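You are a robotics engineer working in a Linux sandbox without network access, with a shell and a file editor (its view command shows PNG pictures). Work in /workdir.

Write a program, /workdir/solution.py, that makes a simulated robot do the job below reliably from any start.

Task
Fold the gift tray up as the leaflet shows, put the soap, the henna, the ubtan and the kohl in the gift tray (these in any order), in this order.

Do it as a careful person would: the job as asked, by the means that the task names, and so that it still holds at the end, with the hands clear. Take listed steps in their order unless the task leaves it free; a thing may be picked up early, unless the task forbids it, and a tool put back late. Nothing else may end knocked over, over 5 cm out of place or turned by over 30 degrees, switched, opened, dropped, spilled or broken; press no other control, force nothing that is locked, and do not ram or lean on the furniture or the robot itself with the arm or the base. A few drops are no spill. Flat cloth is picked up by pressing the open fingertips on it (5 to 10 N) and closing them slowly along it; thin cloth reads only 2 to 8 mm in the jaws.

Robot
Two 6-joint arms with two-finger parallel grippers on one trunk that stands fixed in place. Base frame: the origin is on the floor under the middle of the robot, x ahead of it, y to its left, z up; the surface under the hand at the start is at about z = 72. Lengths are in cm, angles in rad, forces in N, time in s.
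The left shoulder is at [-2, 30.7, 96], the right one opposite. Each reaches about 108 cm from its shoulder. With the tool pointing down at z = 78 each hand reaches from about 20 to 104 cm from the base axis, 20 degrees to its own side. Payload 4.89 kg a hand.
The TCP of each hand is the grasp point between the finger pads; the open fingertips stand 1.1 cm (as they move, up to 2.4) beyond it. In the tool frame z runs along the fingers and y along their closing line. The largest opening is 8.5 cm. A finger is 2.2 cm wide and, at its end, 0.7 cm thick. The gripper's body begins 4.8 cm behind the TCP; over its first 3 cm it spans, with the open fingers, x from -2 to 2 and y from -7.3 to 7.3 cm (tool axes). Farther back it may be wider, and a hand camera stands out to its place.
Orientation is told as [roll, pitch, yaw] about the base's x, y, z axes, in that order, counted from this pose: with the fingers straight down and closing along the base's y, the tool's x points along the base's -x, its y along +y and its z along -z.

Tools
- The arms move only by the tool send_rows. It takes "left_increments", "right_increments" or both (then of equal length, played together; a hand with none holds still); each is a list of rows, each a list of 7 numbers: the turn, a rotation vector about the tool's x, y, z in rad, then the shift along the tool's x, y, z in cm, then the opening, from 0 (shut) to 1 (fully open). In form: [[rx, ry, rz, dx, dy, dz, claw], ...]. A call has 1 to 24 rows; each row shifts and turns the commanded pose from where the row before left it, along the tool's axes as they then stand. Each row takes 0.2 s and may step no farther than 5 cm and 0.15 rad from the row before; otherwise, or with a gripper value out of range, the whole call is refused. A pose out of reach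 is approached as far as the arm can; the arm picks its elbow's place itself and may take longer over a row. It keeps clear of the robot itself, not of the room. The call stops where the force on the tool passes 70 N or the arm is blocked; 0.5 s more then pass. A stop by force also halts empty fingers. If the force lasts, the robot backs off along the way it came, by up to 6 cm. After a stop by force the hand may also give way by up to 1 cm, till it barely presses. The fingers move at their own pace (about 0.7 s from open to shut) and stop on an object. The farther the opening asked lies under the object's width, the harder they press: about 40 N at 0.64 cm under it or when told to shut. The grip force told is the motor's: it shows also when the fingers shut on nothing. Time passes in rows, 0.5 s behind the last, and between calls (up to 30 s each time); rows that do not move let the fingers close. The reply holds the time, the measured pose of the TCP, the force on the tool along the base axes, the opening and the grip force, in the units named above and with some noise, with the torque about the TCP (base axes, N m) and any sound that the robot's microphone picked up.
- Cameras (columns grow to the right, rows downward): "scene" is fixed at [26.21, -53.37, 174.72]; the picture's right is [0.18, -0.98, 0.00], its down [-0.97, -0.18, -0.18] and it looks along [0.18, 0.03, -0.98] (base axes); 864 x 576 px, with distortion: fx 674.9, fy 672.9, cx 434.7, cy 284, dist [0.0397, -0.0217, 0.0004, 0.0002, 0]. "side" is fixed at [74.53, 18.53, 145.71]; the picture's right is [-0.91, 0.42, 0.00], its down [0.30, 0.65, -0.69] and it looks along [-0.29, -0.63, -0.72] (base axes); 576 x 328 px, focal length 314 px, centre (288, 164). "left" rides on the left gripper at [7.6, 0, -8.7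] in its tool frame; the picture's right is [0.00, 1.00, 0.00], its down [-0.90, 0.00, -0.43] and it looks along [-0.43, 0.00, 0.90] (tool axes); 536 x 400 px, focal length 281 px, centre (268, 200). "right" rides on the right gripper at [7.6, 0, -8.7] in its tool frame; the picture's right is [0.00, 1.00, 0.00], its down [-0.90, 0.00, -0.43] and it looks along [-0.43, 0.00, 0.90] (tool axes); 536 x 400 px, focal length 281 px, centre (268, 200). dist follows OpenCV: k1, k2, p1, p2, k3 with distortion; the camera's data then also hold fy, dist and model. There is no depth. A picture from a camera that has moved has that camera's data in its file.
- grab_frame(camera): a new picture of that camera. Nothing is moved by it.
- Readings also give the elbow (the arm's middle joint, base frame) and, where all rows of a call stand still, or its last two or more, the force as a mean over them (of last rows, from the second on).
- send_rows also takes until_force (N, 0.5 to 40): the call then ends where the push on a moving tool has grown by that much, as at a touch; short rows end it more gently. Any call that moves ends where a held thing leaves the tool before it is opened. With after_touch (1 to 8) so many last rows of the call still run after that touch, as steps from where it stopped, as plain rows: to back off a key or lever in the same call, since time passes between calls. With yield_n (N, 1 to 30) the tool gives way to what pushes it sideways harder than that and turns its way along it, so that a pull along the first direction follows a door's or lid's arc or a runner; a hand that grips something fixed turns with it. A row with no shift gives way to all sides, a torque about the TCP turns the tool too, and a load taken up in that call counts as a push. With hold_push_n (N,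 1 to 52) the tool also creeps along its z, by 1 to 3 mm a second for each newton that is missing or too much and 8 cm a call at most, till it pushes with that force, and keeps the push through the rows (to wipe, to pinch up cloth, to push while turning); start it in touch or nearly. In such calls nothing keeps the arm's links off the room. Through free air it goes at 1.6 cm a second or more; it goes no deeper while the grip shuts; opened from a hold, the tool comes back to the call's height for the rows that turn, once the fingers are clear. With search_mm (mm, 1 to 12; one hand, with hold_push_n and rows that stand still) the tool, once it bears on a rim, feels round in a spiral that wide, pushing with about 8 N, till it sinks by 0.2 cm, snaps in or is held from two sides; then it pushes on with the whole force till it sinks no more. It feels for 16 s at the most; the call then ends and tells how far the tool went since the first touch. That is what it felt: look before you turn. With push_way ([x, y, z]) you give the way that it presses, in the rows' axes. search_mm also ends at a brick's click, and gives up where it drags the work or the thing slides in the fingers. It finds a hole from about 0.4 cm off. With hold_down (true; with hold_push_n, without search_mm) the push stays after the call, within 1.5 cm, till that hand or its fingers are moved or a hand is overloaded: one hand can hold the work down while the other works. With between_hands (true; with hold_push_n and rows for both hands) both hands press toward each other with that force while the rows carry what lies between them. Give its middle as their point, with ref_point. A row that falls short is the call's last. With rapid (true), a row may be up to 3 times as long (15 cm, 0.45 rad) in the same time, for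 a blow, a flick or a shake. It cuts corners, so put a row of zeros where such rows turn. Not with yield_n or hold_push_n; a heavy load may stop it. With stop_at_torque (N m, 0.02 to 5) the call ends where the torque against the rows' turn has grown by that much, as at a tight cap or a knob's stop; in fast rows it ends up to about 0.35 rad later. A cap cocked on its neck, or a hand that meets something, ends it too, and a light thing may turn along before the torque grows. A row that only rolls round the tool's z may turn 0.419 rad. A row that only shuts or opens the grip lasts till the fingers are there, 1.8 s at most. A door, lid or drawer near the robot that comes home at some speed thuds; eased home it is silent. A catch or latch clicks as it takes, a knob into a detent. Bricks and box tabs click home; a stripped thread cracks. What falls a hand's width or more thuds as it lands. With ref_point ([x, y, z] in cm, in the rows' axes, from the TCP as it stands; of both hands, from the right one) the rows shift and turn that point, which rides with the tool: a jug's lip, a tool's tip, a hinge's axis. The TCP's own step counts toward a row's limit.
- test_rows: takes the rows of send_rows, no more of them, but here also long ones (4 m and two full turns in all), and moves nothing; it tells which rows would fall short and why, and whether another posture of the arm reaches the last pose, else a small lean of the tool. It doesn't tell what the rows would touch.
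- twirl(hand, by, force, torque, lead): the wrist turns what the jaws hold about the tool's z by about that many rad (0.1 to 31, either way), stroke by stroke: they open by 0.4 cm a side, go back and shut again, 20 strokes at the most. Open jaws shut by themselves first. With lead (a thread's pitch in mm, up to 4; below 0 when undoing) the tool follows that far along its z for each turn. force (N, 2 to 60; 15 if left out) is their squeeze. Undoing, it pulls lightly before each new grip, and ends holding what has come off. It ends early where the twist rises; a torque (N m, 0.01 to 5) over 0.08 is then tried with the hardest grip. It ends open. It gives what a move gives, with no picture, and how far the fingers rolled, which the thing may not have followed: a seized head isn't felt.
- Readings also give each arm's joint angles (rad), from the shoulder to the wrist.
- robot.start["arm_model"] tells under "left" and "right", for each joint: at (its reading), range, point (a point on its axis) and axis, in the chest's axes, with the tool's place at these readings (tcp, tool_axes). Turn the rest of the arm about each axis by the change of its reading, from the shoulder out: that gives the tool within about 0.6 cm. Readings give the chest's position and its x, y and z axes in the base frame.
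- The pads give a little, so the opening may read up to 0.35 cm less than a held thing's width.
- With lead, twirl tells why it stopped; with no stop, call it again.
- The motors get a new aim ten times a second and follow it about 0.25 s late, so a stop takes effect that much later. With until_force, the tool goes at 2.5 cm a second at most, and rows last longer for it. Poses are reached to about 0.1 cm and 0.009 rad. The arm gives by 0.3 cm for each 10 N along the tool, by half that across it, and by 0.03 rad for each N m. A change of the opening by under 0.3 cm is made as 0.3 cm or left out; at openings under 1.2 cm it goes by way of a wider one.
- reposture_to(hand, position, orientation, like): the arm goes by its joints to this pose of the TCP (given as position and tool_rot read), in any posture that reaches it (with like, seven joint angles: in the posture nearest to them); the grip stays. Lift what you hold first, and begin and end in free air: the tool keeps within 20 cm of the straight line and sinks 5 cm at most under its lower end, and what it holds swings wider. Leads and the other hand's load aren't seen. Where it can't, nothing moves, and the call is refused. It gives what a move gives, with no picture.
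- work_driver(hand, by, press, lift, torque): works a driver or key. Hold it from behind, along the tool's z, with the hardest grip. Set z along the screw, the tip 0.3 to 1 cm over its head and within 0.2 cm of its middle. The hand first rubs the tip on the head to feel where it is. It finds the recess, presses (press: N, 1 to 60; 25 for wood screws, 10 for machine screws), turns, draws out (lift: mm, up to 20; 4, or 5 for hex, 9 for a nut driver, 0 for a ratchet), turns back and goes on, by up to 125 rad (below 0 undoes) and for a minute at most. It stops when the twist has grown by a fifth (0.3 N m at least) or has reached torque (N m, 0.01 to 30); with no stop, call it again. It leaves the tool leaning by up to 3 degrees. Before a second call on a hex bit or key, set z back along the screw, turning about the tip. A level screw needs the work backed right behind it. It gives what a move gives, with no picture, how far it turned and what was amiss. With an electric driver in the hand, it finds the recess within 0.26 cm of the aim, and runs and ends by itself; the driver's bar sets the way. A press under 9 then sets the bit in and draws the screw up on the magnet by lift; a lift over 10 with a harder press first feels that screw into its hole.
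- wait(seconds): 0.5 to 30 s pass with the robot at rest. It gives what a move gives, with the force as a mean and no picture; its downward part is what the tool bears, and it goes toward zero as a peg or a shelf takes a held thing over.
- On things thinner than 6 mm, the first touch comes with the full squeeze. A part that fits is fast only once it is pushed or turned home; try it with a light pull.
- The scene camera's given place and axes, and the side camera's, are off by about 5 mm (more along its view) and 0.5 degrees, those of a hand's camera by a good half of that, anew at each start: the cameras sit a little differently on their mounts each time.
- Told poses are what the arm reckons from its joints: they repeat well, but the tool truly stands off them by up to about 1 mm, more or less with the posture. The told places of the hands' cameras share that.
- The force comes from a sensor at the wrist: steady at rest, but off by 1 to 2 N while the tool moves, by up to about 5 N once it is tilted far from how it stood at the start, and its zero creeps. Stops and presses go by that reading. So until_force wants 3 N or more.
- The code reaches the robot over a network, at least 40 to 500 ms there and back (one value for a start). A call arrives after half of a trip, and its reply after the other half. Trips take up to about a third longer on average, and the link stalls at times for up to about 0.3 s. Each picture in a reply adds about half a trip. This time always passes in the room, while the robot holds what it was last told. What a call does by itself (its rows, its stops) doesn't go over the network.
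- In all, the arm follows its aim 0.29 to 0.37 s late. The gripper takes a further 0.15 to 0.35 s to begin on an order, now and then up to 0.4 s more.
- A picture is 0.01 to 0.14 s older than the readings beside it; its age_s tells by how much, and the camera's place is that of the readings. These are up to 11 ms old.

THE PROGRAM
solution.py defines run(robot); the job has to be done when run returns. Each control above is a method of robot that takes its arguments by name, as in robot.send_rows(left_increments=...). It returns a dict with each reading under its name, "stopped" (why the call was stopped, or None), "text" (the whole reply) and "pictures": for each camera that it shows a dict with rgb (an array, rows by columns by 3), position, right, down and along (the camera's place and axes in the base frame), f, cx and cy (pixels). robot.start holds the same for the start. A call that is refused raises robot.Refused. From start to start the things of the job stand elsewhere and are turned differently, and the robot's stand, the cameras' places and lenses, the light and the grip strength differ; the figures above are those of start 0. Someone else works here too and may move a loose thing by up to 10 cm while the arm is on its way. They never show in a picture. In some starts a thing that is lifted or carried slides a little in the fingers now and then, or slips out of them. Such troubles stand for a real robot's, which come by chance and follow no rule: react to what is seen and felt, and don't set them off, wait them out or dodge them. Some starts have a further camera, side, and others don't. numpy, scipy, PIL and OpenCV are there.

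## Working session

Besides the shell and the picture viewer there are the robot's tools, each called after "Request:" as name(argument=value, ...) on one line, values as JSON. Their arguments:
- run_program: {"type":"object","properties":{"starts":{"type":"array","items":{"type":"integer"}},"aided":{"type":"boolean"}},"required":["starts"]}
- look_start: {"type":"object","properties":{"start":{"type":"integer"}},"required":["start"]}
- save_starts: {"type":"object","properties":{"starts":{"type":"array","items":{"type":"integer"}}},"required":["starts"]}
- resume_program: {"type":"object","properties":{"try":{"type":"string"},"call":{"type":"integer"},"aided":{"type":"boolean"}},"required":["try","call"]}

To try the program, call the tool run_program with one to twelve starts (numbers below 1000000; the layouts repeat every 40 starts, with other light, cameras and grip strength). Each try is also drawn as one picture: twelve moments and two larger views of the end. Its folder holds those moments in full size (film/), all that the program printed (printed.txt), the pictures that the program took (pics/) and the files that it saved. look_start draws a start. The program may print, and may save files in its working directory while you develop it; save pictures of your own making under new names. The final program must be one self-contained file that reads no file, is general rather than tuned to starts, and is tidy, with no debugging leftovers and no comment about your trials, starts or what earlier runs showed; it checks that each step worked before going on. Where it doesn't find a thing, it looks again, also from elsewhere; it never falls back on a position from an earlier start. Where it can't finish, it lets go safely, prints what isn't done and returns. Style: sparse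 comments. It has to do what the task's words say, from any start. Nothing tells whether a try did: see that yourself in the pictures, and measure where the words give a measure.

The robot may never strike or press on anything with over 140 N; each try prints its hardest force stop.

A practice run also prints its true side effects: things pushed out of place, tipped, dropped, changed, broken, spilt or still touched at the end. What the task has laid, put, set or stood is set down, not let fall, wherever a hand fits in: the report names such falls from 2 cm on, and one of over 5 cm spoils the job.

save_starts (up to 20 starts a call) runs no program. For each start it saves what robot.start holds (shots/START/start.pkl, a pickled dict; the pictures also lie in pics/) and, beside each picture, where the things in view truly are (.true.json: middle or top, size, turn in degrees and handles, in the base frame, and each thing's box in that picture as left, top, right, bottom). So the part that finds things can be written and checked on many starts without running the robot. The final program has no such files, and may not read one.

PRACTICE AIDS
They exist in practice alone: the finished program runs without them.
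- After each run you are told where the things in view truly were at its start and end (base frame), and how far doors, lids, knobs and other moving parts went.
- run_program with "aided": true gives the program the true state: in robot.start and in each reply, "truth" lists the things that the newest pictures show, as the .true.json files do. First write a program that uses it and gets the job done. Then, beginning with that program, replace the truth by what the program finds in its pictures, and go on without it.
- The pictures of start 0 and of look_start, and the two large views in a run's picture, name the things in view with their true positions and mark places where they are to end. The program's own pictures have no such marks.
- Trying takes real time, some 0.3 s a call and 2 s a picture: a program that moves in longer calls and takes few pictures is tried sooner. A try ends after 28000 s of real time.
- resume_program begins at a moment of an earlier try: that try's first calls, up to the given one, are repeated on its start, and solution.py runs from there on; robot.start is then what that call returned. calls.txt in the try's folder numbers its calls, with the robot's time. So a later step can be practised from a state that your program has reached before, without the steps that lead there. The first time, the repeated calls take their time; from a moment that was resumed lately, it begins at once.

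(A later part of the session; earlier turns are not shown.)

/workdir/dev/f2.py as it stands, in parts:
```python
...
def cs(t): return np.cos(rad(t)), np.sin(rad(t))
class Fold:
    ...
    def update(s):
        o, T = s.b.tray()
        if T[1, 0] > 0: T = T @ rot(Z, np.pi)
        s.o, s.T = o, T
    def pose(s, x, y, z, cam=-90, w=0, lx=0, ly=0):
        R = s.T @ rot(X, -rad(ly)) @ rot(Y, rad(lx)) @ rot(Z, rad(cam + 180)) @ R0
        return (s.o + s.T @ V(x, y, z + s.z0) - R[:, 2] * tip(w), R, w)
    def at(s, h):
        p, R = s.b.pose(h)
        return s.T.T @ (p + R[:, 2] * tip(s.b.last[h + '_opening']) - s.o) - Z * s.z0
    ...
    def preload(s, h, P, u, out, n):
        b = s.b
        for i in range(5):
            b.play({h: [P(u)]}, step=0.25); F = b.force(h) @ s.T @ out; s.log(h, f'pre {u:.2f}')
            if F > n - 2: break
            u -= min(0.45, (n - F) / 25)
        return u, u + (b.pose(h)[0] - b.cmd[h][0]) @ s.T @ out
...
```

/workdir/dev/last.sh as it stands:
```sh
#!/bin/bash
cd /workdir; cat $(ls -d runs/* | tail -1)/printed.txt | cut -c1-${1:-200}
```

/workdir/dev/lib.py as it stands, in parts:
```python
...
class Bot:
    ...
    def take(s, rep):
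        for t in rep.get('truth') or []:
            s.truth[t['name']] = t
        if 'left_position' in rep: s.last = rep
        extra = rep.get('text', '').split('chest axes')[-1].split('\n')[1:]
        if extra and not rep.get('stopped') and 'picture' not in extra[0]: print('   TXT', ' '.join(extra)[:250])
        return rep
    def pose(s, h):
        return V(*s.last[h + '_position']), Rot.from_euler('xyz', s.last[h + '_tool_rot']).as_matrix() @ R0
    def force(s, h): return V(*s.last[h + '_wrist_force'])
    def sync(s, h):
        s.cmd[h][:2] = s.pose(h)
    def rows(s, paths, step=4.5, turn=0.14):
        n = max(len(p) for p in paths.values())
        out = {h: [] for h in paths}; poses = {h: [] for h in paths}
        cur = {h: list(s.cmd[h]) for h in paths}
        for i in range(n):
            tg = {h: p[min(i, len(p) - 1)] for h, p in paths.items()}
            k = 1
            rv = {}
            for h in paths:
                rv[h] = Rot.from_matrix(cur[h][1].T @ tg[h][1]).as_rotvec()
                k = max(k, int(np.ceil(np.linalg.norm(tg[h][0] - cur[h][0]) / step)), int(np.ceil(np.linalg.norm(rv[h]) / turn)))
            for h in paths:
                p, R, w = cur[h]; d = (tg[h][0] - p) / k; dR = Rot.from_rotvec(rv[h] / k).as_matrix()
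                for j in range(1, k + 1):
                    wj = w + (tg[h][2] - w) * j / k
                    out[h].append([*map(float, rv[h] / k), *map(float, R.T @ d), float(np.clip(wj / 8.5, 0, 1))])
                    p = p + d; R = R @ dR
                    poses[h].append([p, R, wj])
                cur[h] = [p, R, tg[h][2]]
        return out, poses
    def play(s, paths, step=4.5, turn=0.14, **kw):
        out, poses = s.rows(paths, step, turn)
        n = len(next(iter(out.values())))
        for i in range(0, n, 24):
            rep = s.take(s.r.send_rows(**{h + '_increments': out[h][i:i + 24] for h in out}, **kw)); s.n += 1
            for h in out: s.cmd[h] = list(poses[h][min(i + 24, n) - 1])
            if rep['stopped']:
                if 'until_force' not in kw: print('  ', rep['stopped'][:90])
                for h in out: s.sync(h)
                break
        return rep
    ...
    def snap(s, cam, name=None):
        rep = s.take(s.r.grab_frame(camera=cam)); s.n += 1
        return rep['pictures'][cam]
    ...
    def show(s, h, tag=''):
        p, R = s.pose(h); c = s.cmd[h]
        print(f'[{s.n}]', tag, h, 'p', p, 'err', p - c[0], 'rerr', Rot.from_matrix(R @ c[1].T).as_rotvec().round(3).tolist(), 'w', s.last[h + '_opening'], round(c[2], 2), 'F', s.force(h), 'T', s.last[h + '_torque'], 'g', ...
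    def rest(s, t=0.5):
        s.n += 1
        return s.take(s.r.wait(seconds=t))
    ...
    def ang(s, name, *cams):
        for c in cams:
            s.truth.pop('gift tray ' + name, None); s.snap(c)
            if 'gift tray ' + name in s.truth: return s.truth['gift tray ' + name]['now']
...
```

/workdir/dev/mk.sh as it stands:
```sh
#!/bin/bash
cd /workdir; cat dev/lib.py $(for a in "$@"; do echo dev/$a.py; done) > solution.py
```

Request:
resume_program(try="019_start13", call=9, aided=true)

```text
start 13: the program ran to its end; ended at 93 s after 74 calls; force stops 0; side effects: gift tray is still touched; picture: runs/020_start13/film.png
truly, at the start (base frame, cm): gift tray middle [59.5, -19.4, 72.1], turned -51.0 degrees; soap middle [32.0, 5.9, 73.3], turned -109.0 degrees; gift tray inside top [59.8, -19.1, 72.3], turned -51.0 degrees; henna middle [69.1, -45.8, 73.1], turned -159.0 degrees; ubtan middle [53.8, 25.0, 73.5], turned -159.0 degrees; kohl middle [91.5, -38.4, 73.1], turned 4.0 degrees; gift tray left back ear middle [58.7, -2.8, 72.1], turned to 0.0 degrees (shut 90.0, open 0.0); gift tray left wall top middle [48.6, -5.7, 72.1], turned to 0.0 degrees (shut 90.0, open 0.0); gift tray left inner wall middle [46.5, -3.0, 72.1], turned to 0.0 degrees (shut 90.0, open 0.0); gift tray left outer wall middle [50.8, -8.4, 72.1], turned to 0.0 degrees (shut 90.0, open 0.0); gift tray back wall middle [67.2, -13.3, 72.1], turned to 0.0 degrees (shut 90.0, open 0.0); leaflet middle [86.2, -11.5, 85.3], turned -57.0 degrees; gift tray right front ear middle [60.3, -36.0, 72.1], turned to 0.0 degrees (shut 90.0, open 0.0); gift tray right wall top middle [70.4, -33.1, 72.1], turned to 0.0 degrees (shut 90.0, open 0.0); gift tray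 right inner wall middle [72.5, -35.7, 72.1], turned to 0.0 degrees (shut 90.0, open 0.0); gift tray right outer wall middle [68.2, -30.3, 72.1], turned to 0.0 degrees (shut 90.0, open 0.0)
truly, at the end (base frame, cm): gift tray middle [59.7, -19.4, 72.1], turned -52.0 degrees; soap middle [32.0, 5.9, 73.3], turned -109.0 degrees; gift tray inside top [60.0, -19.2, 72.3], turned -52.0 degrees; henna middle [77.1, -54.9, 73.1], turned -159.0 degrees; ubtan middle [53.8, 25.0, 73.5], turned -159.0 degrees; kohl middle [91.5, -38.4, 73.1], turned 4.0 degrees; gift tray front wall middle [52.0, -25.5, 72.2], turned to 0.2 degrees (shut 90.0, open 0.0); gift tray left outer wall middle [51.0, -8.5, 72.1], turned to 0.0 degrees (shut 90.0, open 0.0); gift tray back wall middle [67.4, -13.3, 72.1], turned to 0.0 degrees (shut 90.0, open 0.0); gift tray left back ear middle [58.9, -2.9, 72.1], turned to 0.0 degrees (shut 90.0, open 0.0); gift tray left wall top middle [48.8, -5.7, 72.2], turned to -0.0 degrees (shut 90.0, open 0.0); gift tray left front ear middle [43.7, -14.9, 72.2], turned to 0.0 degrees (shut 90.0, open 0.0); gift tray left inner wall middle [46.7, -3.0, 72.2], turned to -0.0 degrees (shut 90.0, open 0.0); gift tray right front ear middle [60.5, -36.0, 72.2], turned to 0.0 degrees (shut 90.0, open 0.0); gift tray right outer wall middle [68.4, -30.4, 72.1], turned to 0.0 degrees (shut 90.0, open 0.0); gift tray right back ear middle [75.7, -24.0, 72.2], turned to 0.0 degrees (shut 90.0, open 0.0)
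truly, parts that move: gift tray left back ear turns from 90 (shut) to 0 (open) degrees: 0 at the start, 0 to 0 on the way, 0 at the end; gift tray left wall top turns from 90 (shut) to 0 (open) degrees: 0 at the start, 0 to 0 on the way, -0 at the end; gift tray left inner wall turns from 90 (shut) to 0 (open) degrees: 0 at the start, 0 to 0 on the way, -0 at the end; gift tray left outer wall turns from 90 (shut) to 0 (open) degrees: 0 at the start, 0 to 0 on the way, 0 at the end; gift tray back wall turns from 90 (shut) to 0 (open) degrees: 0 at the start, 0 to 0 on the way, 0 at the end; gift tray right front ear turns from 90 (shut) to 0 (open) degrees: 0 at the start, 0 to 0 on the way, 0 at the end; gift tray right wall top turns from 90 (shut) to 0 (open) degrees: 0 at the start, 0 to 0 on the way, 0 at the end; gift tray right inner wall turns from 90 (shut) to 0 (open) degrees: 0 at the start, 0 to 0 on the way, 0 at the end
19.4, 72.1] -52.0 0
side 0
[39] pre 6.00 tip [ -1.99 -13.98  -0.01] err [ 0.02 -0.21  0.09] F [-1.6 -8.7  6.9] w 0.0 33.1 | o [-4.4  1.9  0.2] [-8.  0. 39.]
[40] pre 5.83 tip [ -1.99 -13.98  -0.  ] err [ 0.02 -0.36  0.1 ] F [ -0.3 -15.2   8.4] w 0.0 33.0 | o [-4.4  1.9  0.2] [-7.  0. 38.]
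[41] -0.05 tip [ -1.98 -13.97  -0.  ] err [ 0.03 -0.36  0.05] F [  0.2 -14.6   5.3] w 0.0 32.9 | o [-4.4  1.9  0.2] [-7.  0. 39.]
      ang 0.1
[43] 0.0 tip [ -1.98 -13.97  -0.  ] err [ 0.03 -0.36 -0.  ] F [ -0.  -14.7   5.4] w 0.0 33.0 | o [-4.4  1.9  0.2] [-7.  0. 39.]
      ang 0.1
[45] 0.05 tip [ -1.98 -13.96   0.01] err [ 0.03 -0.34 -0.04] F [  0.5 -14.    3. ] w 0.0 32.7 | o [-4.4  1.9  0.2] [-7.  1. 39.]
      ang 0.1
[47] 0.1 tip [ -1.98 -13.96  -0.  ] err [ 0.03 -0.34 -0.1 ] F [  0.8 -14.1   2.4] w 0.0 33.2 | o [-4.4  1.9  0.2] [-7.  1. 39.]
      ang 0.1
[49] 0.15 tip [ -1.97 -13.96  -0.  ] err [ 0.03 -0.33 -0.15] F [  0.2 -13.6   2.9] w 0.0 32.5 | o [-4.4  1.9  0.2] [-7.  0. 39.]
      ang 0.1
[51] 0.25 tip [ -1.97 -13.95   0.01] err [ 0.04 -0.33 -0.24] F [  0.6 -13.1  -0.1] w 0.0 32.6 | o [-4.4  1.9  0.2] [-7.  1. 38.]
      ang 0.1
[53] 0.35 tip [ -1.98 -13.96   0.19] err [ 0.03 -0.34 -0.16] F [  1.2 -10.8  -0.4] w 0.0 33.2 | o [-4.4  1.9  0.2] [-7.  0. 39.]
      ang 1.7
   ANG  [59.7, -19.4, 72.1] -52.0 0
side 3
[58] pre 6.00 tip [ -2.01 -13.98   0.03] err [-0.01 -0.2   0.07] F [  0.6 -11.5   7.7] w 0.0 33.2 | o [-4.4  1.8  0.2] [-6.  1. 38.]
[59] -0.05 tip [ -2.01 -13.98   0.03] err [ 0.   -0.19  0.02] F [ -0.6 -10.7   4.8] w 0.0 32.6 | o [-4.4  1.8  0.2] [-6.  1. 38.]
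      ang -0.0
[61] 0.0 tip [ -2.01 -13.98   0.03] err [ 0.   -0.19 -0.03] F [ -0.6 -11.1   4.8] w 0.0 33.0 | o [-4.4  1.8  0.2] [-6.  1. 38.]
      ang -0.0
[63] 0.05 tip [ -2.01 -13.98   0.03] err [ 0.   -0.19 -0.08] F [ -0.3 -10.    1.8] w 0.0 33.2 | o [-4.4  1.8  0.2] [-6.  1. 39.]
      ang -0.0
[65] 0.1 tip [ -2.   -13.97   0.03] err [ 0.01 -0.18 -0.13] F [ -0.6 -10.2   2. ] w 0.0 32.8 | o [-4.4  1.8  0.2] [-6.  1. 38.]
      ang -0.0
[67] 0.15 tip [ -2.   -13.98   0.06] err [ 0.01 -0.2  -0.15] F [ 0.2 -7.4 -0.8] w 0.0 33.2 | o [-4.4  1.8  0.2] [-6.  1. 38.]
      ang 0.3
[69] 0.25 tip [ -1.99 -13.96   0.17] err [ 0.02 -0.17 -0.14] F [  2.8 -11.   -1. ] w 0.0 32.9 | o [-4.4  1.9  0.2] [-6.  1. 38.]
      ang 1.3
[71] 0.35 tip [ -1.98 -13.93   0.27] err [ 0.02 -0.15 -0.14] F [ 0.5 -7.2 -1.2] w 0.0 33.0 | o [-4.4  1.9  0.2] [-5.  2. 38.]
      ang 2.3
   ANG  [59.7, -19.4, 72.1] -52.0 0
```

```bash
cd /workdir && dev/last.sh | sed 's/ w 0.0.*//' | awk '/ang /{printf "%s\n",$0;next}{printf "\n%s",$0}' | grep -v '^$' | head -40
```

```text
side 0
[2] pre 6.00 tip [ -1.97 -13.96   0.02] err [ 0.03 -0.19  0.12] F [ 0.8 -8.8  6.3]
[3] pre 5.83 tip [ -1.97 -13.96   0.03] err [ 0.03 -0.35  0.13] F [  0.5 -12.5   7.2]
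[4] -0.05 tip [ -1.97 -13.95   0.03] err [ 0.03 -0.34  0.08] F [  0.8 -11.6   4.6]      ang 0.0
[6] 0.0 tip [ -1.97 -13.95   0.03] err [ 0.03 -0.34  0.03] F [  0.8 -11.8   4.6]      ang 0.0
[8] 0.05 tip [ -1.97 -13.95   0.03] err [ 0.03 -0.33 -0.02] F [  1.  -11.1   1.7]      ang 0.0
[10] 0.1 tip [ -1.97 -13.95   0.03] err [ 0.03 -0.33 -0.07] F [  0.9 -10.9   2. ]      ang 0.0
[12] 0.15 tip [ -1.96 -13.94   0.05] err [ 0.04 -0.32 -0.1 ] F [  1.3 -10.5  -0.5]      ang 0.2
[14] 0.25 tip [ -1.96 -13.93   0.07] err [ 0.04 -0.32 -0.18] F [  1.6 -10.5  -0.4]      ang 0.4
[16] 0.35 tip [ -1.99 -13.92   0.17] err [ 0.01 -0.31 -0.18] F [  1.2 -10.3  -0.8]      ang 1.4
   ANG  [59.6, -19.4, 72.1] -52.0 0
side 3
[21] pre 6.00 tip [ -1.95 -13.97   0.04] err [ 0.05 -0.18  0.08] F [  1.3 -12.5   6.6]
[22] -0.05 tip [ -1.95 -13.97   0.04] err [ 0.05 -0.18  0.03] F [  2.5 -10.    3.8]      ang 0.0
[24] 0.0 tip [ -1.95 -13.97   0.04] err [ 0.05 -0.18 -0.02] F [  2.2 -10.1   3.8]      ang 0.0
[26] 0.05 tip [ -1.95 -13.95   0.04] err [ 0.05 -0.17 -0.07] F [ 2.8 -9.6  1. ]      ang 0.0
[28] 0.1 tip [ -1.95 -13.95   0.04] err [ 0.05 -0.17 -0.12] F [ 2.7 -9.7  1.1]      ang 0.0
[30] 0.15 tip [ -1.95 -13.95   0.08] err [ 0.05 -0.17 -0.13] F [ 2.6 -9.3 -0.4]      ang 0.4
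[32] 0.25 tip [ -1.97 -13.94   0.21] err [ 0.02 -0.16 -0.1 ] F [ 3.1 -8.7 -1.3]      ang 1.5
[34] 0.35 tip [ -1.99 -13.95   0.28] err [ 0.02 -0.17 -0.13] F [ 0.2 -7.3 -1.3]      ang 2.2
   ANG  [59.6, -19.4, 72.1] -52.0 0
side 0
[39] pre 6.00 tip [ -1.99 -13.98  -0.01] err [ 0.02 -0.21  0.09] F [-1.6 -8.7  6.9]
[40] pre 5.83 tip [ -1.99 -13.98  -0.  ] err [ 0.02 -0.36  0.1 ] F [ -0.3 -15.2   8.4]
[41] -0.05 tip [ -1.98 -13.97  -0.  ] err [ 0.03 -0.36  0.05] F [  0.2 -14.6   5.3]      ang 0.1
[43] 0.0 tip [ -1.98 -13.97  -0.  ] err [ 0.03 -0.36 -0.  ] F [ -0.  -14.7   5.4]      ang 0.1
[45] 0.05 tip [ -1.98 -13.96   0.01] err [ 0.03 -0.34 -0.04] F [  0.5 -14.    3. ]      ang 0.1
[47] 0.1 tip [ -1.98 -13.96  -0.  ] err [ 0.03 -0.34 -0.1 ] F [  0.8 -14.1   2.4]      ang 0.1
[49] 0.15 tip [ -1.97 -13.96  -0.  ] err [ 0.03 -0.33 -0.15] F [  0.2 -13.6   2.9]      ang 0.1
[51] 0.25 tip [ -1.97 -13.95   0.01] err [ 0.04 -0.33 -0.24] F [  0.6 -13.1  -0.1]      ang 0.1
[53] 0.35 tip [ -1.98 -13.96   0.19] err [ 0.03 -0.34 -0.16] F [  1.2 -10.8  -0.4]      ang 1.7
   ANG  [59.7, -19.4, 72.1] -52.0 0
side 3
[58] pre 6.00 tip [ -2.01 -13.98   0.03] err [-0.01 -0.2   0.07] F [  0.6 -11.5   7.7]
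[59] -0.05 tip [ -2.01 -13.98   0.03] err [ 0.   -0.19  0.02] F [ -0.6 -10.7   4.8]      ang -0.0
[61] 0.0 tip [ -2.01 -13.98   0.03] err [ 0.   -0.19 -0.03] F [ -0.6 -11.1   4.8]      ang -0.0
[63] 0.05 tip [ -2.01 -13.98   0.03] err [ 0.   -0.19 -0.08] F [ -0.3 -10.    1.8]      ang -0.0
[65] 0.1 tip [ -2.   -13.97   0.03] err [ 0.01 -0.18 -0.13] F [ -0.6 -10.2   2. ]      ang -0.0
[67] 0.15 tip [ -2.   -13.98   0.06] err [ 0.01 -0.2  -0.15] F [ 0.2 -7.4 -0.8]      ang 0.3
[69] 0.25 tip [ -1.99 -13.96   0.17] err [ 0.02 -0.17 -0.14] F [  2.8 -11.   -1. ]      ang 1.3
```

```bash
cd /workdir && sed -i "s/; s.log(h, f'pre {u:.2f}')//" dev/f2.py && cat > dev/e10.py <<'EOF'
def run(robot):
    b = Bot(robot); f = Fold(b); h = 'right'
    for sy, nm in ((-1, 'front wall'), (1, 'back wall')):
      for sp in (0.05, 0.1, 0.2, 0.3):
        for back in (0, 3):
            c, n = cs(back)
            P = lambda u, z: f.pose(-2, sy * (6.65 + u + 1.1 * c), z + 1.1 * n, ly=sy * back)
            b.play({h: [P(7.3, 1), P(7.3, -0.1)]}, step=0.5)
            u, um = f.preload(h, lambda u: P(u, -0.1), 6.0, sy * Y, 14); F0 = f.T.T @ b.force(h)
            b.play({h: [P(u - z * z / 12, z) for z in np.arange(-0.1 + sp, 0.91, sp)]})
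            print(nm, sp, back, f'u {u:.2f} um {um:.2f}', F0.round(1), '->', (f.T.T @ b.force(h)).round(1), f.at(h), 'ang', b.ang(nm, h))
            b.play({h: [P(u, -0.1), P(7.3, 0)]}, step=0.2); b.snap(h); f.update()
      b.play({h: [f.pose(8, -15, 5), f.pose(8, 15, 5), f.pose(-2, 15, 5)]})
EOF
dev/mk.sh f2 e10
```

```text
(no output)
```

Request:
resume_program(try="019_start13", call=9, aided=true)

```text
start 13: the program ran to its end; ended at 273 s after 135 calls; force stops 2, the hardest at 111 N; side effects: none; picture: runs/021_start13/film.png
truly, at the start (base frame, cm): gift tray middle [59.5, -19.4, 72.1], turned -51.0 degrees; soap middle [32.0, 5.9, 73.3], turned -109.0 degrees; gift tray inside top [59.8, -19.1, 72.3], turned -51.0 degrees; henna middle [69.1, -45.8, 73.1], turned -159.0 degrees; ubtan middle [53.8, 25.0, 73.5], turned -159.0 degrees; kohl middle [91.5, -38.4, 73.1], turned 4.0 degrees; gift tray left back ear middle [58.7, -2.8, 72.1], turned to 0.0 degrees (shut 90.0, open 0.0); gift tray left wall top middle [48.6, -5.7, 72.1], turned to 0.0 degrees (shut 90.0, open 0.0); gift tray left inner wall middle [46.5, -3.0, 72.1], turned to 0.0 degrees (shut 90.0, open 0.0); gift tray left outer wall middle [50.8, -8.4, 72.1], turned to 0.0 degrees (shut 90.0, open 0.0); gift tray back wall middle [67.2, -13.3, 72.1], turned to 0.0 degrees (shut 90.0, open 0.0); leaflet middle [86.2, -11.5, 85.3], turned -57.0 degrees; gift tray right front ear middle [60.3, -36.0, 72.1], turned to 0.0 degrees (shut 90.0, open 0.0); gift tray right wall top middle [70.4, -33.1, 72.1], turned to 0.0 degrees (shut 90.0, open 0.0); gift tray right inner wall middle [72.5, -35.7, 72.1], turned to 0.0 degrees (shut 90.0, open 0.0); gift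 tray right outer wall middle [68.2, -30.3, 72.1], turned to 0.0 degrees (shut 90.0, open 0.0)
truly, at the end (base frame, cm): gift tray middle [56.4, -21.3, 72.1], turned -59.0 degrees; soap middle [32.0, 5.9, 73.3], turned -109.0 degrees; gift tray inside top [56.7, -21.1, 72.3], turned -59.0 degrees; henna middle [77.1, -54.9, 73.1], turned -159.0 degrees; ubtan middle [53.8, 25.0, 73.5], turned -159.0 degrees; kohl middle [91.5, -38.4, 73.1], turned 4.0 degrees; gift tray back wall middle [64.8, -16.3, 72.2], turned to 0.0 degrees (shut 90.0, open 0.0); gift tray left outer wall middle [49.1, -9.4, 72.2], turned to 0.0 degrees (shut 90.0, open 0.0); gift tray left back ear middle [57.7, -4.8, 72.2], turned to 0.0 degrees (shut 90.0, open 0.0); gift tray left wall top middle [47.3, -6.4, 72.2], turned to -0.0 degrees (shut 90.0, open 0.0); gift tray front wall middle [48.0, -26.4, 72.2], turned to 0.0 degrees (shut 90.0, open 0.0); gift tray right back ear middle [71.6, -27.9, 72.2], turned to 0.0 degrees (shut 90.0, open 0.0); gift tray right outer wall middle [63.6, -33.3, 72.2], turned to 0.0 degrees (shut 90.0, open 0.0); gift tray left front ear middle [41.1, -14.8, 72.2], turned to 0.0 degrees (shut 90.0, open 0.0); gift tray left inner wall middle [45.6, -3.4, 72.2], turned to -0.0 degrees (shut 90.0, open 0.0); gift tray right wall top middle [65.4, -36.3, 72.2], turned to 0.0 degrees (shut 90.0, open 0.0)
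truly, parts that move: gift tray left back ear turns from 90 (shut) to 0 (open) degrees: 0 at the start, 0 to 0 on the way, 0 at the end; gift tray left wall top turns from 90 (shut) to 0 (open) degrees: 0 at the start, 0 to 0 on the way, -0 at the end; gift tray left inner wall turns from 90 (shut) to 0 (open) degrees: 0 at the start, 0 to 0 on the way, -0 at the end; gift tray left outer wall turns from 90 (shut) to 0 (open) degrees: 0 at the start, 0 to 0 on the way, 0 at the end; gift tray back wall turns from 90 (shut) to 0 (open) degrees: 0 at the start, 0 to 1.3 on the way, 0 at the end; gift tray right front ear turns from 90 (shut) to 0 (open) degrees: 0 at the start, 0 to 0 on the way, 0 at the end; gift tray right wall top turns from 90 (shut) to 0 (open) degrees: 0 at the start, 0 to 0 on the way, 0 at the end; gift tray right inner wall turns from 90 (shut) to 0 (open) degrees: 0 at the start, 0 to 0 on the way, 0 at the end
2.11 11.89  0.99] ang 0.7
   TXT stops so far: 1, the hardest at 70 N
   TXT stops so far: 1, the hardest at 70 N
   TXT stops so far: 1, the hardest at 70 N
   TXT stops so far: 1, the hardest at 70 N
   TXT stops so far: 1, the hardest at 70 N
   TXT stops so far: 1, the hardest at 70 N
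   TXT stops so far: 1, the hardest at 70 N
   TXT stops so far: 1, the hardest at 70 N
back wall 0.1 0 u 4.22 um 4.33 [-0.1  7.3  0.7] -> [-0.1  0.3 -0.7] [-2.13 11.81  0.96] ang 0.8
   TXT stops so far: 1, the hardest at 70 N
   TXT stops so far: 1, the hardest at 70 N
   TXT stops so far: 1, the hardest at 70 N
   TXT stops so far: 1, the hardest at 70 N
   TXT stops so far: 1, the hardest at 70 N
   TXT stops so far: 1, the hardest at 70 N
   TXT stops so far: 1, the hardest at 70 N
   TXT stops so far: 1, the hardest at 70 N
back wall 0.1 3 u 3.79 um 3.72 [-0.4  2.4  3.1] -> [-0.2  0.4 -0.2] [-2.16 11.34  1.19] ang 0.0
   TXT stops so far: 1, the hardest at 70 N
   TXT stops so far: 1, the hardest at 70 N
   TXT stops so far: 1, the hardest at 70 N
   TXT stops so far: 1, the hardest at 70 N
back wall 0.2 0 u 6.00 um 6.08 [-0.4 12.9 -1.4] -> [-0.1  0.1 -0.5] [-2.08 13.41  1.15] ang 0.0
   TXT stops so far: 1, the hardest at 70 N
   TXT stops so far: 1, the hardest at 70 N
   TXT stops so far: 1, the hardest at 70 N
   TXT stops so far: 1, the hardest at 70 N
   TXT stops so far: 1, the hardest at 70 N
   TXT stops so far: 1, the hardest at 70 N
   TXT stops so far: 1, the hardest at 70 N
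   TXT stops so far: 1, the hardest at 70 N
back wall 0.2 3 u 3.77 um 3.63 [-0.8  3.2  4.8] -> [-0.6  0.  -0.4] [-2.16 11.26  1.16] ang 0.0
   TXT stops so far: 1, the hardest at 70 N
   TXT stops so far: 1, the hardest at 70 N
   TXT stops so far: 1, the hardest at 70 N
   TXT stops so far: 1, the hardest at 70 N
back wall 0.3 0 u 6.00 um 6.17 [-0.3 13.  -1.4] -> [-0.4 -0.  -0.6] [-2.12 13.53  1.06] ang 0.0
   TXT stops so far: 1, the hardest at 70 N
   TXT stops so far: 1, the hardest at 70 N
   TXT stops so far: 1, the hardest at 70 N
   TXT stops so far: 1, the hardest at 70 N
   TXT stops so far: 1, the hardest at 70 N
   TXT stops so far: 1, the hardest at 70 N
   TXT stops so far: 1, the hardest at 70 N
   TXT stops so far: 1, the hardest at 70 N
back wall 0.3 3 u 3.75 um 3.70 [-0.4  2.   2.3] -> [-0.8  0.6 -0.7] [-2.07 11.34  1.13] ang 0.0
   TXT stops so far: 1, the hardest at 70 N
   stopped in row 5 (left hand): the force on the tool passed its limit at 111 N (the reading
```

```bash
cd /workdir && dev/last.sh | grep -v TXT | head -14; python - <<'EOF'
s=open('/workdir/dev/lib.py').read()
s=s.replace("split('\\n')[1:]\n","split('\\n')[1:]\n        extra = [e for e in extra if 'stops so far' not in e]\n")
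open('/workdir/dev/lib.py','w').write(s)
EOF
```

```text
front wall 0.05 0 u 5.79 um 6.18 [ -0.4 -15.3   8.2] -> [ 1.9 -9.3 -2. ] [ -1.93 -13.83   0.67] ang 6.0
front wall 0.05 3 u 5.78 um 6.16 [  1.3 -15.7   7.5] -> [  2.  -13.6  -1.2] [ -1.98 -13.88   0.68] ang 6.0
front wall 0.1 0 u 5.84 um 6.19 [ -0.3 -16.3  11.9] -> [  1.6 -12.1  -1.5] [ -1.97 -13.93   0.53] ang 4.9
front wall 0.1 3 u 5.83 um 6.18 [  1.2 -15.9  11.1] -> [  2.  -13.2  -1.1] [ -1.98 -13.91   0.6 ] ang 5.1
front wall 0.2 0 u 6.00 um 6.19 [  0.2 -13.2  13.6] -> [ 1.5 -9.9 -1.4] [ -1.99 -13.93   0.46] ang 4.5
front wall 0.2 3 u 6.00 um 6.19 [  1.  -13.5  13.1] -> [  2.  -13.1  -1.1] [ -1.95 -13.93   0.49] ang 4.2
   stopped in row 5 (right hand): the force on the tool passed its limit at 70 N (the reading
front wall 0.3 0 u 4.54 um 4.77 [-0.4 -8.4  8.2] -> [-0.2  0.4 -0.6] [ -2.08 -12.29   0.77] ang 1.1
front wall 0.3 3 u 4.02 um 4.22 [-0.2 -5.3  1.1] -> [-0.1  0.3 -0.6] [ -2.1  -11.8    0.88] ang 1.3
back wall 0.05 0 u 4.09 um 4.25 [ 0.3  4.6 -0.1] -> [-0.5  0.7 -0.6] [-2.12 11.83  1.08] ang 1.3
back wall 0.05 3 u 4.18 um 4.29 [0.4 5.  1.1] -> [-0.3  0.5 -0.5] [-2.11 11.89  0.99] ang 0.7
back wall 0.1 0 u 4.22 um 4.33 [-0.1  7.3  0.7] -> [-0.1  0.3 -0.7] [-2.13 11.81  0.96] ang 0.8
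back wall 0.1 3 u 3.79 um 3.72 [-0.4  2.4  3.1] -> [-0.2  0.4 -0.2] [-2.16 11.34  1.19] ang 0.0
back wall 0.2 0 u 6.00 um 6.08 [-0.4 12.9 -1.4] -> [-0.1  0.1 -0.5] [-2.08 13.41  1.15] ang 0.0
```

```bash
cd /workdir && sed -n 36,62p runs/021_start13/calls.txt | tr '\n' ';'; cat > dev/e10.py <<'EOF'
def run(robot):
    b = Bot(robot); f = Fold(b); h = 'right'
    for sy, nm in ((-1, 'front wall'),):
      for sp in (0.05, 0.1, 0.2, 0.3):
        for back in (0, 3):
            c, n = cs(back)
            P = lambda u, z: f.pose(-2, sy * (6.65 + u + 1.1 * c), z + 1.1 * n, ly=sy * back)
            b.play({h: [P(7.3, 1)]}, step=0.5); e = f.T.T @ (b.pose(h)[0] - b.cmd[h][0])
            r = b.play({h: [P(7.3, -0.1)]}, step=0.5); print('air', e, 'down', f.T.T @ (b.pose(h)[0] - b.cmd[h][0]), b.force(h), f.at(h))
            if r['stopped']: print(r['text']); return
            u, um = f.preload(h, lambda u: P(u, -0.1), 6.0, sy * Y, 14); F0 = f.T.T @ b.force(h)
            b.play({h: [P(u - z * z / 12, z) for z in np.arange(-0.1 + sp, 0.91, sp)]})
            print(sp, back, f'u {u:.2f} um {um:.2f}', F0.round(1), '->', (f.T.T @ b.force(h)).round(1), f.at(h), 'ang', b.ang(nm, h))
            r = b.play({h: [P(u, -0.1), P(7.3, 0)]}, step=0.2); b.snap(h); f.update()
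            if r['stopped']: print('retreat', r['text']); return
EOF
dev/mk.sh f2 e10
```

```text
36 71.2 s grab_frame;37 75.1 s send_rows;38 75.3 s grab_frame;39 77.3 s send_rows;40 79.4 s send_rows;41 81.3 s send_rows;42 81.6 s grab_frame;43 85.2 s send_rows;44 85.5 s grab_frame;45 87.8 s send_rows;46 89.9 s send_rows;47 91.7 s send_rows;48 92.0 s grab_frame;49 95.6 s send_rows;50 95.9 s grab_frame;51 97.9 s send_rows;52 99.7 s send_rows;53 101.4 s send_rows;54 102.7 s send_rows;55 104.0 s send_rows;56 105.3 s send_rows;57 107.6 s send_rows;58 107.9 s grab_frame;59 112.9 s send_rows;60 113.2 s grab_frame;61 115.6 s send_rows;62 117.7 s send_rows;
```

Request:
resume_program(try="019_start13", call=9, aided=true)

```text
start 13: the program ran to its end; ended at 145 s after 72 calls; force stops 1, the hardest at 70 N; side effects: gift tray is still touched; picture: runs/022_start13/film.png
truly, at the start (base frame, cm): gift tray middle [59.5, -19.4, 72.1], turned -51.0 degrees; soap middle [32.0, 5.9, 73.3], turned -109.0 degrees; gift tray inside top [59.8, -19.1, 72.3], turned -51.0 degrees; henna middle [69.1, -45.8, 73.1], turned -159.0 degrees; ubtan middle [53.8, 25.0, 73.5], turned -159.0 degrees; kohl middle [91.5, -38.4, 73.1], turned 4.0 degrees; gift tray left back ear middle [58.7, -2.8, 72.1], turned to 0.0 degrees (shut 90.0, open 0.0); gift tray left wall top middle [48.6, -5.7, 72.1], turned to 0.0 degrees (shut 90.0, open 0.0); gift tray left inner wall middle [46.5, -3.0, 72.1], turned to 0.0 degrees (shut 90.0, open 0.0); gift tray left outer wall middle [50.8, -8.4, 72.1], turned to 0.0 degrees (shut 90.0, open 0.0); gift tray back wall middle [67.2, -13.3, 72.1], turned to 0.0 degrees (shut 90.0, open 0.0); leaflet middle [86.2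, -11.5, 85.3], turned -57.0 degrees; gift tray right front ear middle [60.3, -36.0, 72.1], turned to 0.0 degrees (shut 90.0, open 0.0); gift tray right wall top middle [70.4, -33.1, 72.1], turned to 0.0 degrees (shut 90.0, open 0.0); gift tray right inner wall middle [72.5, -35.7, 72.1], turned to 0.0 degrees (shut 90.0, open 0.0); gift tray right outer wall middle [68.2, -30.3, 72.1], turned to 0.0 degrees (shut 90.0, open 0.0)
truly, at the end (base frame, cm): gift tray middle [64.1, -15.8, 72.1], turned -51.0 degrees; soap middle [32.0, 5.9, 73.3], turned -109.0 degrees; gift tray inside top [64.4, -15.5, 72.3], turned -51.0 degrees; henna middle [77.1, -54.9, 73.1], turned -159.0 degrees; ubtan middle [53.8, 25.0, 73.5], turned -159.0 degrees; kohl middle [91.5, -38.4, 73.1], turned 4.0 degrees; gift tray front wall middle [56.4, -21.9, 72.1], turned to -0.0 degrees (shut 90.0, open 0.0); gift tray left outer wall middle [55.3, -4.9, 72.2], turned to 0.0 degrees (shut 90.0, open 0.0); gift tray left front ear middle [48.1, -11.3, 72.2], turned to 0.0 degrees (shut 90.0, open 0.0); gift tray left wall top middle [53.2, -2.1, 72.2], turned to 0.0 degrees (shut 90.0, open 0.0); gift tray back wall middle [71.8, -9.7, 72.2], turned to 0.1 degrees (shut 90.0, open 0.0); gift tray left back ear middle [63.2, 0.8, 72.2], turned to 0.0 degrees (shut 90.0, open 0.0); gift tray left inner wall middle [51.0, 0.5, 72.2], turned to -0.0 degrees (shut 90.0, open 0.0); gift tray right front ear middle [64.9, -32.4, 72.2], turned to 0.0 degrees (shut 90.0, open 0.0); gift tray right outer wall middle [72.8, -26.7, 72.2], turned to 0.0 degrees (shut 90.0, open 0.0); gift tray right wall top middle [75.0, -29.5, 72.2], turned to 0.0 degrees (shut 90.0, open 0.0)
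truly, parts that move: gift tray left back ear turns from 90 (shut) to 0 (open) degrees: 0 at the start, 0 to 0 on the way, 0 at the end; gift tray left wall top turns from 90 (shut) to 0 (open) degrees: 0 at the start, 0 to 0 on the way, 0 at the end; gift tray left inner wall turns from 90 (shut) to 0 (open) degrees: 0 at the start, 0 to 0 on the way, -0 at the end; gift tray left outer wall turns from 90 (shut) to 0 (open) degrees: 0 at the start, 0 to 0 on the way, 0 at the end; gift tray back wall turns from 90 (shut) to 0 (open) degrees: 0 at the start, 0 to 0.1 on the way, 0.1 at the end; gift tray right front ear turns from 90 (shut) to 0 (open) degrees: 0 at the start, 0 to 0 on the way, 0 at the end; gift tray right wall top turns from 90 (shut) to 0 (open) degrees: 0 at the start, 0 to 0 on the way, 0 at the end; gift tray right inner wall turns from 90 (shut) to 0 (open) degrees: 0 at the start, 0 to 0 on the way, 0 at the end
air [ 0.02  0.07 -0.01] down [-0.01  0.04  0.12] [-1.   0.5  5.2] [ -2.02 -15.     0.02]
0.05 0 u 5.82 um 6.17 [  0.6 -12.9   7.4] -> [  1.6 -11.9  -1.7] [ -1.91 -13.9    0.63] ang 5.6
air [-0.01  0.04 -0.08] down [0.02 0.03 0.07] [-1.2 -1.3  4.6] [ -1.98 -15.03   0.03]
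0.05 3 u 5.81 um 6.19 [  1.5 -12.7   6.9] -> [  2.1 -13.   -1.4] [ -2.01 -13.89   0.71] ang 6.2
air [-0.05  0.09 -0.06] down [-0.02  0.08  0.09] [-1.2 -0.9  5.7] [ -2.02 -14.98  -0.01]
0.1 0 u 5.86 um 6.21 [ -0.5 -15.9  12.1] -> [  1.3 -11.7  -1.2] [ -1.99 -13.94   0.52] ang 4.8
air [-0.03  0.09 -0.13] down [-0.03  0.04  0.09] [-0.9 -0.3  7.5] [ -2.03 -15.01   0.05]
0.1 3 u 5.91 um 6.15 [  0.9 -13.6  11.5] -> [  2.4 -13.4  -1.5] [ -2.   -13.9    0.56] ang 4.7
air [ 0.01  0.11 -0.18] down [-0.07  0.1   0.09] [-4.4  0.8 11.5] [ -2.08 -14.95  -0.01]
0.2 0 u 6.00 um 6.20 [ -2.4 -13.2  14.2] -> [ 1.6 -9.  -1.6] [ -2.03 -13.96   0.45] ang 4.2
air [-0.02  0.17 -0.34] down [-0.01  0.16  0.07] [-0.4  2.8 10.5] [ -2.02 -14.89   0.03]
   stopped in row 6 (right hand): the force on the tool passed its limit at 70 N (the reading
0.2 3 u 4.18 um 4.36 [ 0.6 -5.7  4.6] -> [-0.1  0.5 -0.4] [ -1.99 -11.84   0.87] ang 1.1
air [-0.03  0.04  0.02] down [-0.04  0.03  0.11] [-0.7  0.3  2.6] [ -2.03 -15.     0.01]
0.3 0 u 4.27 um 4.42 [ 0.3 -6.2  3.9] -> [-0.3  0.5 -0.5] [ -2.08 -11.9    0.79] ang 1.2
air [-0.1   0.08  0.08] down [-0.12  0.05  0.1 ] [-0.1  0.5  1.1] [ -2.12 -15.     0.06]
0.3 3 u 4.09 um 4.18 [ 0.3 -4.5  0.7] -> [-0.2  0.  -0.7] [ -2.07 -11.74   1.02] ang 0.5
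```

```bash
cd /workdir && sed -i "s/rep\['stopped'\]\[:90\]/rep['stopped'][:400]/" dev/lib.py; cat > dev/e10.py <<'EOF'
def run(robot):
    b = Bot(robot); f = Fold(b); h = 'right'; sy = -1
    P = lambda u, z: f.pose(-2, sy * (6.65 + u + 1.1), z)
    def err(tag): print(tag, f.T.T @ (b.pose(h)[0] - b.cmd[h][0]), (f.T.T @ b.force(h)).round(1))
    b.play({h: [P(8, 1)]}); err('air')
    for i in range(4):
        b.play({h: [P(8, -0.1)]}, step=0.5); err(' down')
        b.play({h: [P(8, 1)]}, step=0.5); err('air')
    b.rest(3); err('wait')
    b.play({h: [P(8, 1)] * 10}); err('still')
    b.play({h: [P(8, 5), P(8, 1)]}); err('move')
    b.play({h: [P(8, 5), P(8, 1)]}); err('move')
    for i in range(3):
        b.play({h: [P(8, -0.6)]}, step=0.3); err(' deep')
        b.play({h: [P(8, 1)]}, step=0.5); err('air')
    for i in range(2):
        b.play({h: [P(8, 2)]}, step=0.047); b.play({h: [P(8, 1)]}); err('tiny')
    for i in range(2):
        b.play({h: [f.pose(-2, -15.75, 1, ly=-3)]}); err('tilt'); b.play({h: [P(8, 1)]}); err('untilt')
EOF
dev/mk.sh f2 e10
```

```text
(no output)
```

Request:
resume_program(try="019_start13", call=9, aided=true)

```text
start 13: the program ran to its end; ended at 71 s after 27 calls; force stops 0; side effects: gift tray is still touched; picture: runs/023_start13/film.png
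truly, at the start (base frame, cm): gift tray middle [59.5, -19.4, 72.1], turned -51.0 degrees; soap middle [32.0, 5.9, 73.3], turned -109.0 degrees; gift tray inside top [59.8, -19.1, 72.3], turned -51.0 degrees; henna middle [69.1, -45.8, 73.1], turned -159.0 degrees; ubtan middle [53.8, 25.0, 73.5], turned -159.0 degrees; kohl middle [91.5, -38.4, 73.1], turned 4.0 degrees; gift tray left back ear middle [58.7, -2.8, 72.1], turned to 0.0 degrees (shut 90.0, open 0.0); gift tray left wall top middle [48.6, -5.7, 72.1], turned to 0.0 degrees (shut 90.0, open 0.0); gift tray left inner wall middle [46.5, -3.0, 72.1], turned to 0.0 degrees (shut 90.0, open 0.0); gift tray left outer wall middle [50.8, -8.4, 72.1], turned to 0.0 degrees (shut 90.0, open 0.0); gift tray back wall middle [67.2, -13.3, 72.1], turned to 0.0 degrees (shut 90.0, open 0.0); leaflet middle [86.2, -11.5, 85.3], turned -57.0 degrees; gift tray right front ear middle [60.3, -36.0, 72.1], turned to 0.0 degrees (shut 90.0, open 0.0); gift tray right wall top middle [70.4, -33.1, 72.1], turned to 0.0 degrees (shut 90.0, open 0.0); gift tray right inner wall middle [72.5, -35.7, 72.1], turned to 0.0 degrees (shut 90.0, open 0.0); gift tray right outer wall middle [68.2, -30.3, 72.1], turned to 0.0 degrees (shut 90.0, open 0.0)
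truly, at the end (base frame, cm): gift tray middle [59.6, -19.5, 72.1], turned -52.0 degrees; soap middle [32.0, 5.9, 73.3], turned -109.0 degrees; gift tray inside top [59.9, -19.2, 72.3], turned -52.0 degrees; henna middle [77.1, -54.9, 73.1], turned -159.0 degrees; ubtan middle [53.8, 25.0, 73.5], turned -159.0 degrees; kohl middle [91.5, -38.4, 73.1], turned 4.0 degrees; gift tray front wall middle [51.9, -25.6, 72.1], turned to 0.0 degrees (shut 90.0, open 0.0); gift tray left outer wall middle [50.9, -8.5, 72.1], turned to 0.0 degrees (shut 90.0, open 0.0); gift tray back wall middle [67.3, -13.4, 72.1], turned to 0.0 degrees (shut 90.0, open 0.0); gift tray left back ear middle [58.8, -2.9, 72.1], turned to 0.0 degrees (shut 90.0, open 0.0); gift tray left wall top middle [48.7, -5.8, 72.2], turned to -0.0 degrees (shut 90.0, open 0.0); gift tray left front ear middle [43.7, -14.9, 72.1], turned to 0.0 degrees (shut 90.0, open 0.0); gift tray left inner wall middle [46.6, -3.1, 72.2], turned to -0.0 degrees (shut 90.0, open 0.0); gift tray right front ear middle [60.4, -36.1, 72.2], turned to -0.0 degrees (shut 90.0, open 0.0); gift tray right outer wall middle [68.3, -30.4, 72.1], turned to 0.0 degrees (shut 90.0, open 0.0); gift tray right back ear middle [75.6, -24.0, 72.2], turned to 0.0 degrees (shut 90.0, open 0.0)
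truly, parts that move: gift tray left back ear turns from 90 (shut) to 0 (open) degrees: 0 at the start, 0 to 0 on the way, 0 at the end; gift tray left wall top turns from 90 (shut) to 0 (open) degrees: 0 at the start, 0 to 0 on the way, -0 at the end; gift tray left inner wall turns from 90 (shut) to 0 (open) degrees: 0 at the start, 0 to 0 on the way, -0 at the end; gift tray left outer wall turns from 90 (shut) to 0 (open) degrees: 0 at the start, 0 to 0 on the way, 0 at the end; gift tray back wall turns from 90 (shut) to 0 (open) degrees: 0 at the start, 0 to 0 on the way, 0 at the end; gift tray right front ear turns from 90 (shut) to 0 (open) degrees: 0 at the start, 0 to 0 on the way, -0 at the end; gift tray right wall top turns from 90 (shut) to 0 (open) degrees: 0 at the start, 0 to 0 on the way, 0 at the end; gift tray right inner wall turns from 90 (shut) to 0 (open) degrees: 0 at the start, 0 to 0 on the way, 0 at the end
air [ 0.03  0.05 -0.01] [-0.3  0.4  0.2]
 down [0.05 0.03 0.12] [-0.6  0.6  2.6]
air [ 0.    0.08 -0.  ] [-0.1  0.1 -0.8]
 down [0.01 0.05 0.1 ] [ 0.1 -0.8  3. ]
air [-0.03  0.02  0.01] [ 0.1  0.1 -0.3]
 down [-0.01  0.02  0.09] [-0.1 -0.3  1.7]
air [ 0.04  0.04 -0.  ] [ 0.   0.  -0.5]
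 down [0.06 0.02 0.1 ] [-1.1 -0.4  3.2]
air [0.02 0.07 0.01] [ 0.2 -0.1 -0.4]
wait [0.02 0.08 0.01] [ 0.2  0.1 -0.3]
still [0.02 0.07 0.01] [ 0.2  0.1 -0.5]
move [ 0.05 -0.01  0.03] [-0.   0.3  0. ]
move [0.04 0.04 0.04] [-0.3  0.1  0. ]
 deep [0.03 0.06 0.58] [-1.3 -2.9 18.8]
air [ 0.03  0.01 -0.02] [-0.1  0.5 -0.5]
 deep [0.01 0.05 0.6 ] [-1.  -3.3 18.5]
air [ 0.01  0.04 -0.08] [-0.3 -0.  -0.4]
 deep [0.02 0.07 0.6 ] [-1.1 -3.5 18.2]
air [ 0.02  0.07 -0.04] [-0.2  0.4 -0.5]
tiny [-0.03  0.03  0.01] [-0.   0.4  0.1]
tiny [0.01 0.09 0.11] [0.1 0.3 0.1]
tilt [-0.01  0.05  0.16] [-0.2  0.  -0.4]
untilt [0.   0.07 0.14] [-0.3 -0.  -0.1]
tilt [0.04 0.06 0.15] [0.3 0.  0.1]
untilt [0.   0.03 0.17] [-0.   0.3 -0.2]
```

```bash
cd /workdir
python - <<'EOF'
s=open('/workdir/dev/lib.py').read()
a=s.index("                p, R, w = cur[h]; d ="); b=s.index("        return out, poses")
s=s[:a]+'''                p0, Ra, w = cur[h]; p, R = p0, Ra
                for j in range(1, k + 1):
                    wj = w + (tg[h][2] - w) * j / k
                    d = (R.T @ (p0 + (tg[h][0] - p0) * j / k - p)).round(2)
                    r = (Rot.from_matrix(R.T @ Ra) * Rot.from_rotvec(rv[h] * j / k)).as_rotvec().round(3)
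                    out[h].append([*r.tolist(), *d.tolist(), float(np.clip(wj / 8.5, 0, 1))])
                    p = p + R @ d; R = R @ Rot.from_rotvec(r).as_matrix()
                    poses[h].append([p, R, wj])
                cur[h] = [p, R, tg[h][2]]
'''+s[b:]
open('/workdir/dev/lib.py','w').write(s)
EOF
cat > dev/e10.py <<'EOF'
def run(robot):
    b = Bot(robot); f = Fold(b); h = 'right'
    b.play({h: [f.pose(-2, -15.75, 1, -90 + 0.0845 * i) for i in range(24)]}); b.show(h, 'rot')
    b.play({h: [f.pose(-2, -15.75, 1, -88 + 0.845 * i) for i in range(24)]}); b.show(h, 'rot')
    for sy, nm in ((-1, 'front wall'), (1, 'back wall')):
      for sp in (0.1, 0.2, 0.3, 0.5):
        for back in (0, 3):
            c, n = cs(back)
            P = lambda u, z: f.pose(-2, sy * (6.65 + u + 1.1 * c), z + 1.1 * n, ly=sy * back)
            b.play({h: [P(7.3, 1)]}, step=0.5); e = f.T.T @ (b.pose(h)[0] - b.cmd[h][0])
            r = b.play({h: [P(7.3, -0.1)]}, step=0.5)
            u, um = f.preload(h, lambda u: P(u, -0.1), 6.0, sy * Y, 14); F0 = f.T.T @ b.force(h)
            if u < 5: return
            b.play({h: [P(u - z * z / 12, z) for z in np.arange(-0.1 + sp, 0.91, sp)]})
            print(sp, back, e, f'u {u:.2f} um {um:.2f}', F0.round(1), '->', (f.T.T @ b.force(h)).round(1), f.at(h), 'ang', b.ang(nm, h))
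            r = b.play({h: [P(u, -0.1), P(7.3, 0)]}, step=0.2); b.snap(h); f.update()
      if sy < 0: b.play({h: [f.pose(8, -15, 5), f.pose(8, 15, 5), f.pose(-2, 15, 5)]})
EOF
dev/mk.sh f2 e10
```

```text
(no output)
```

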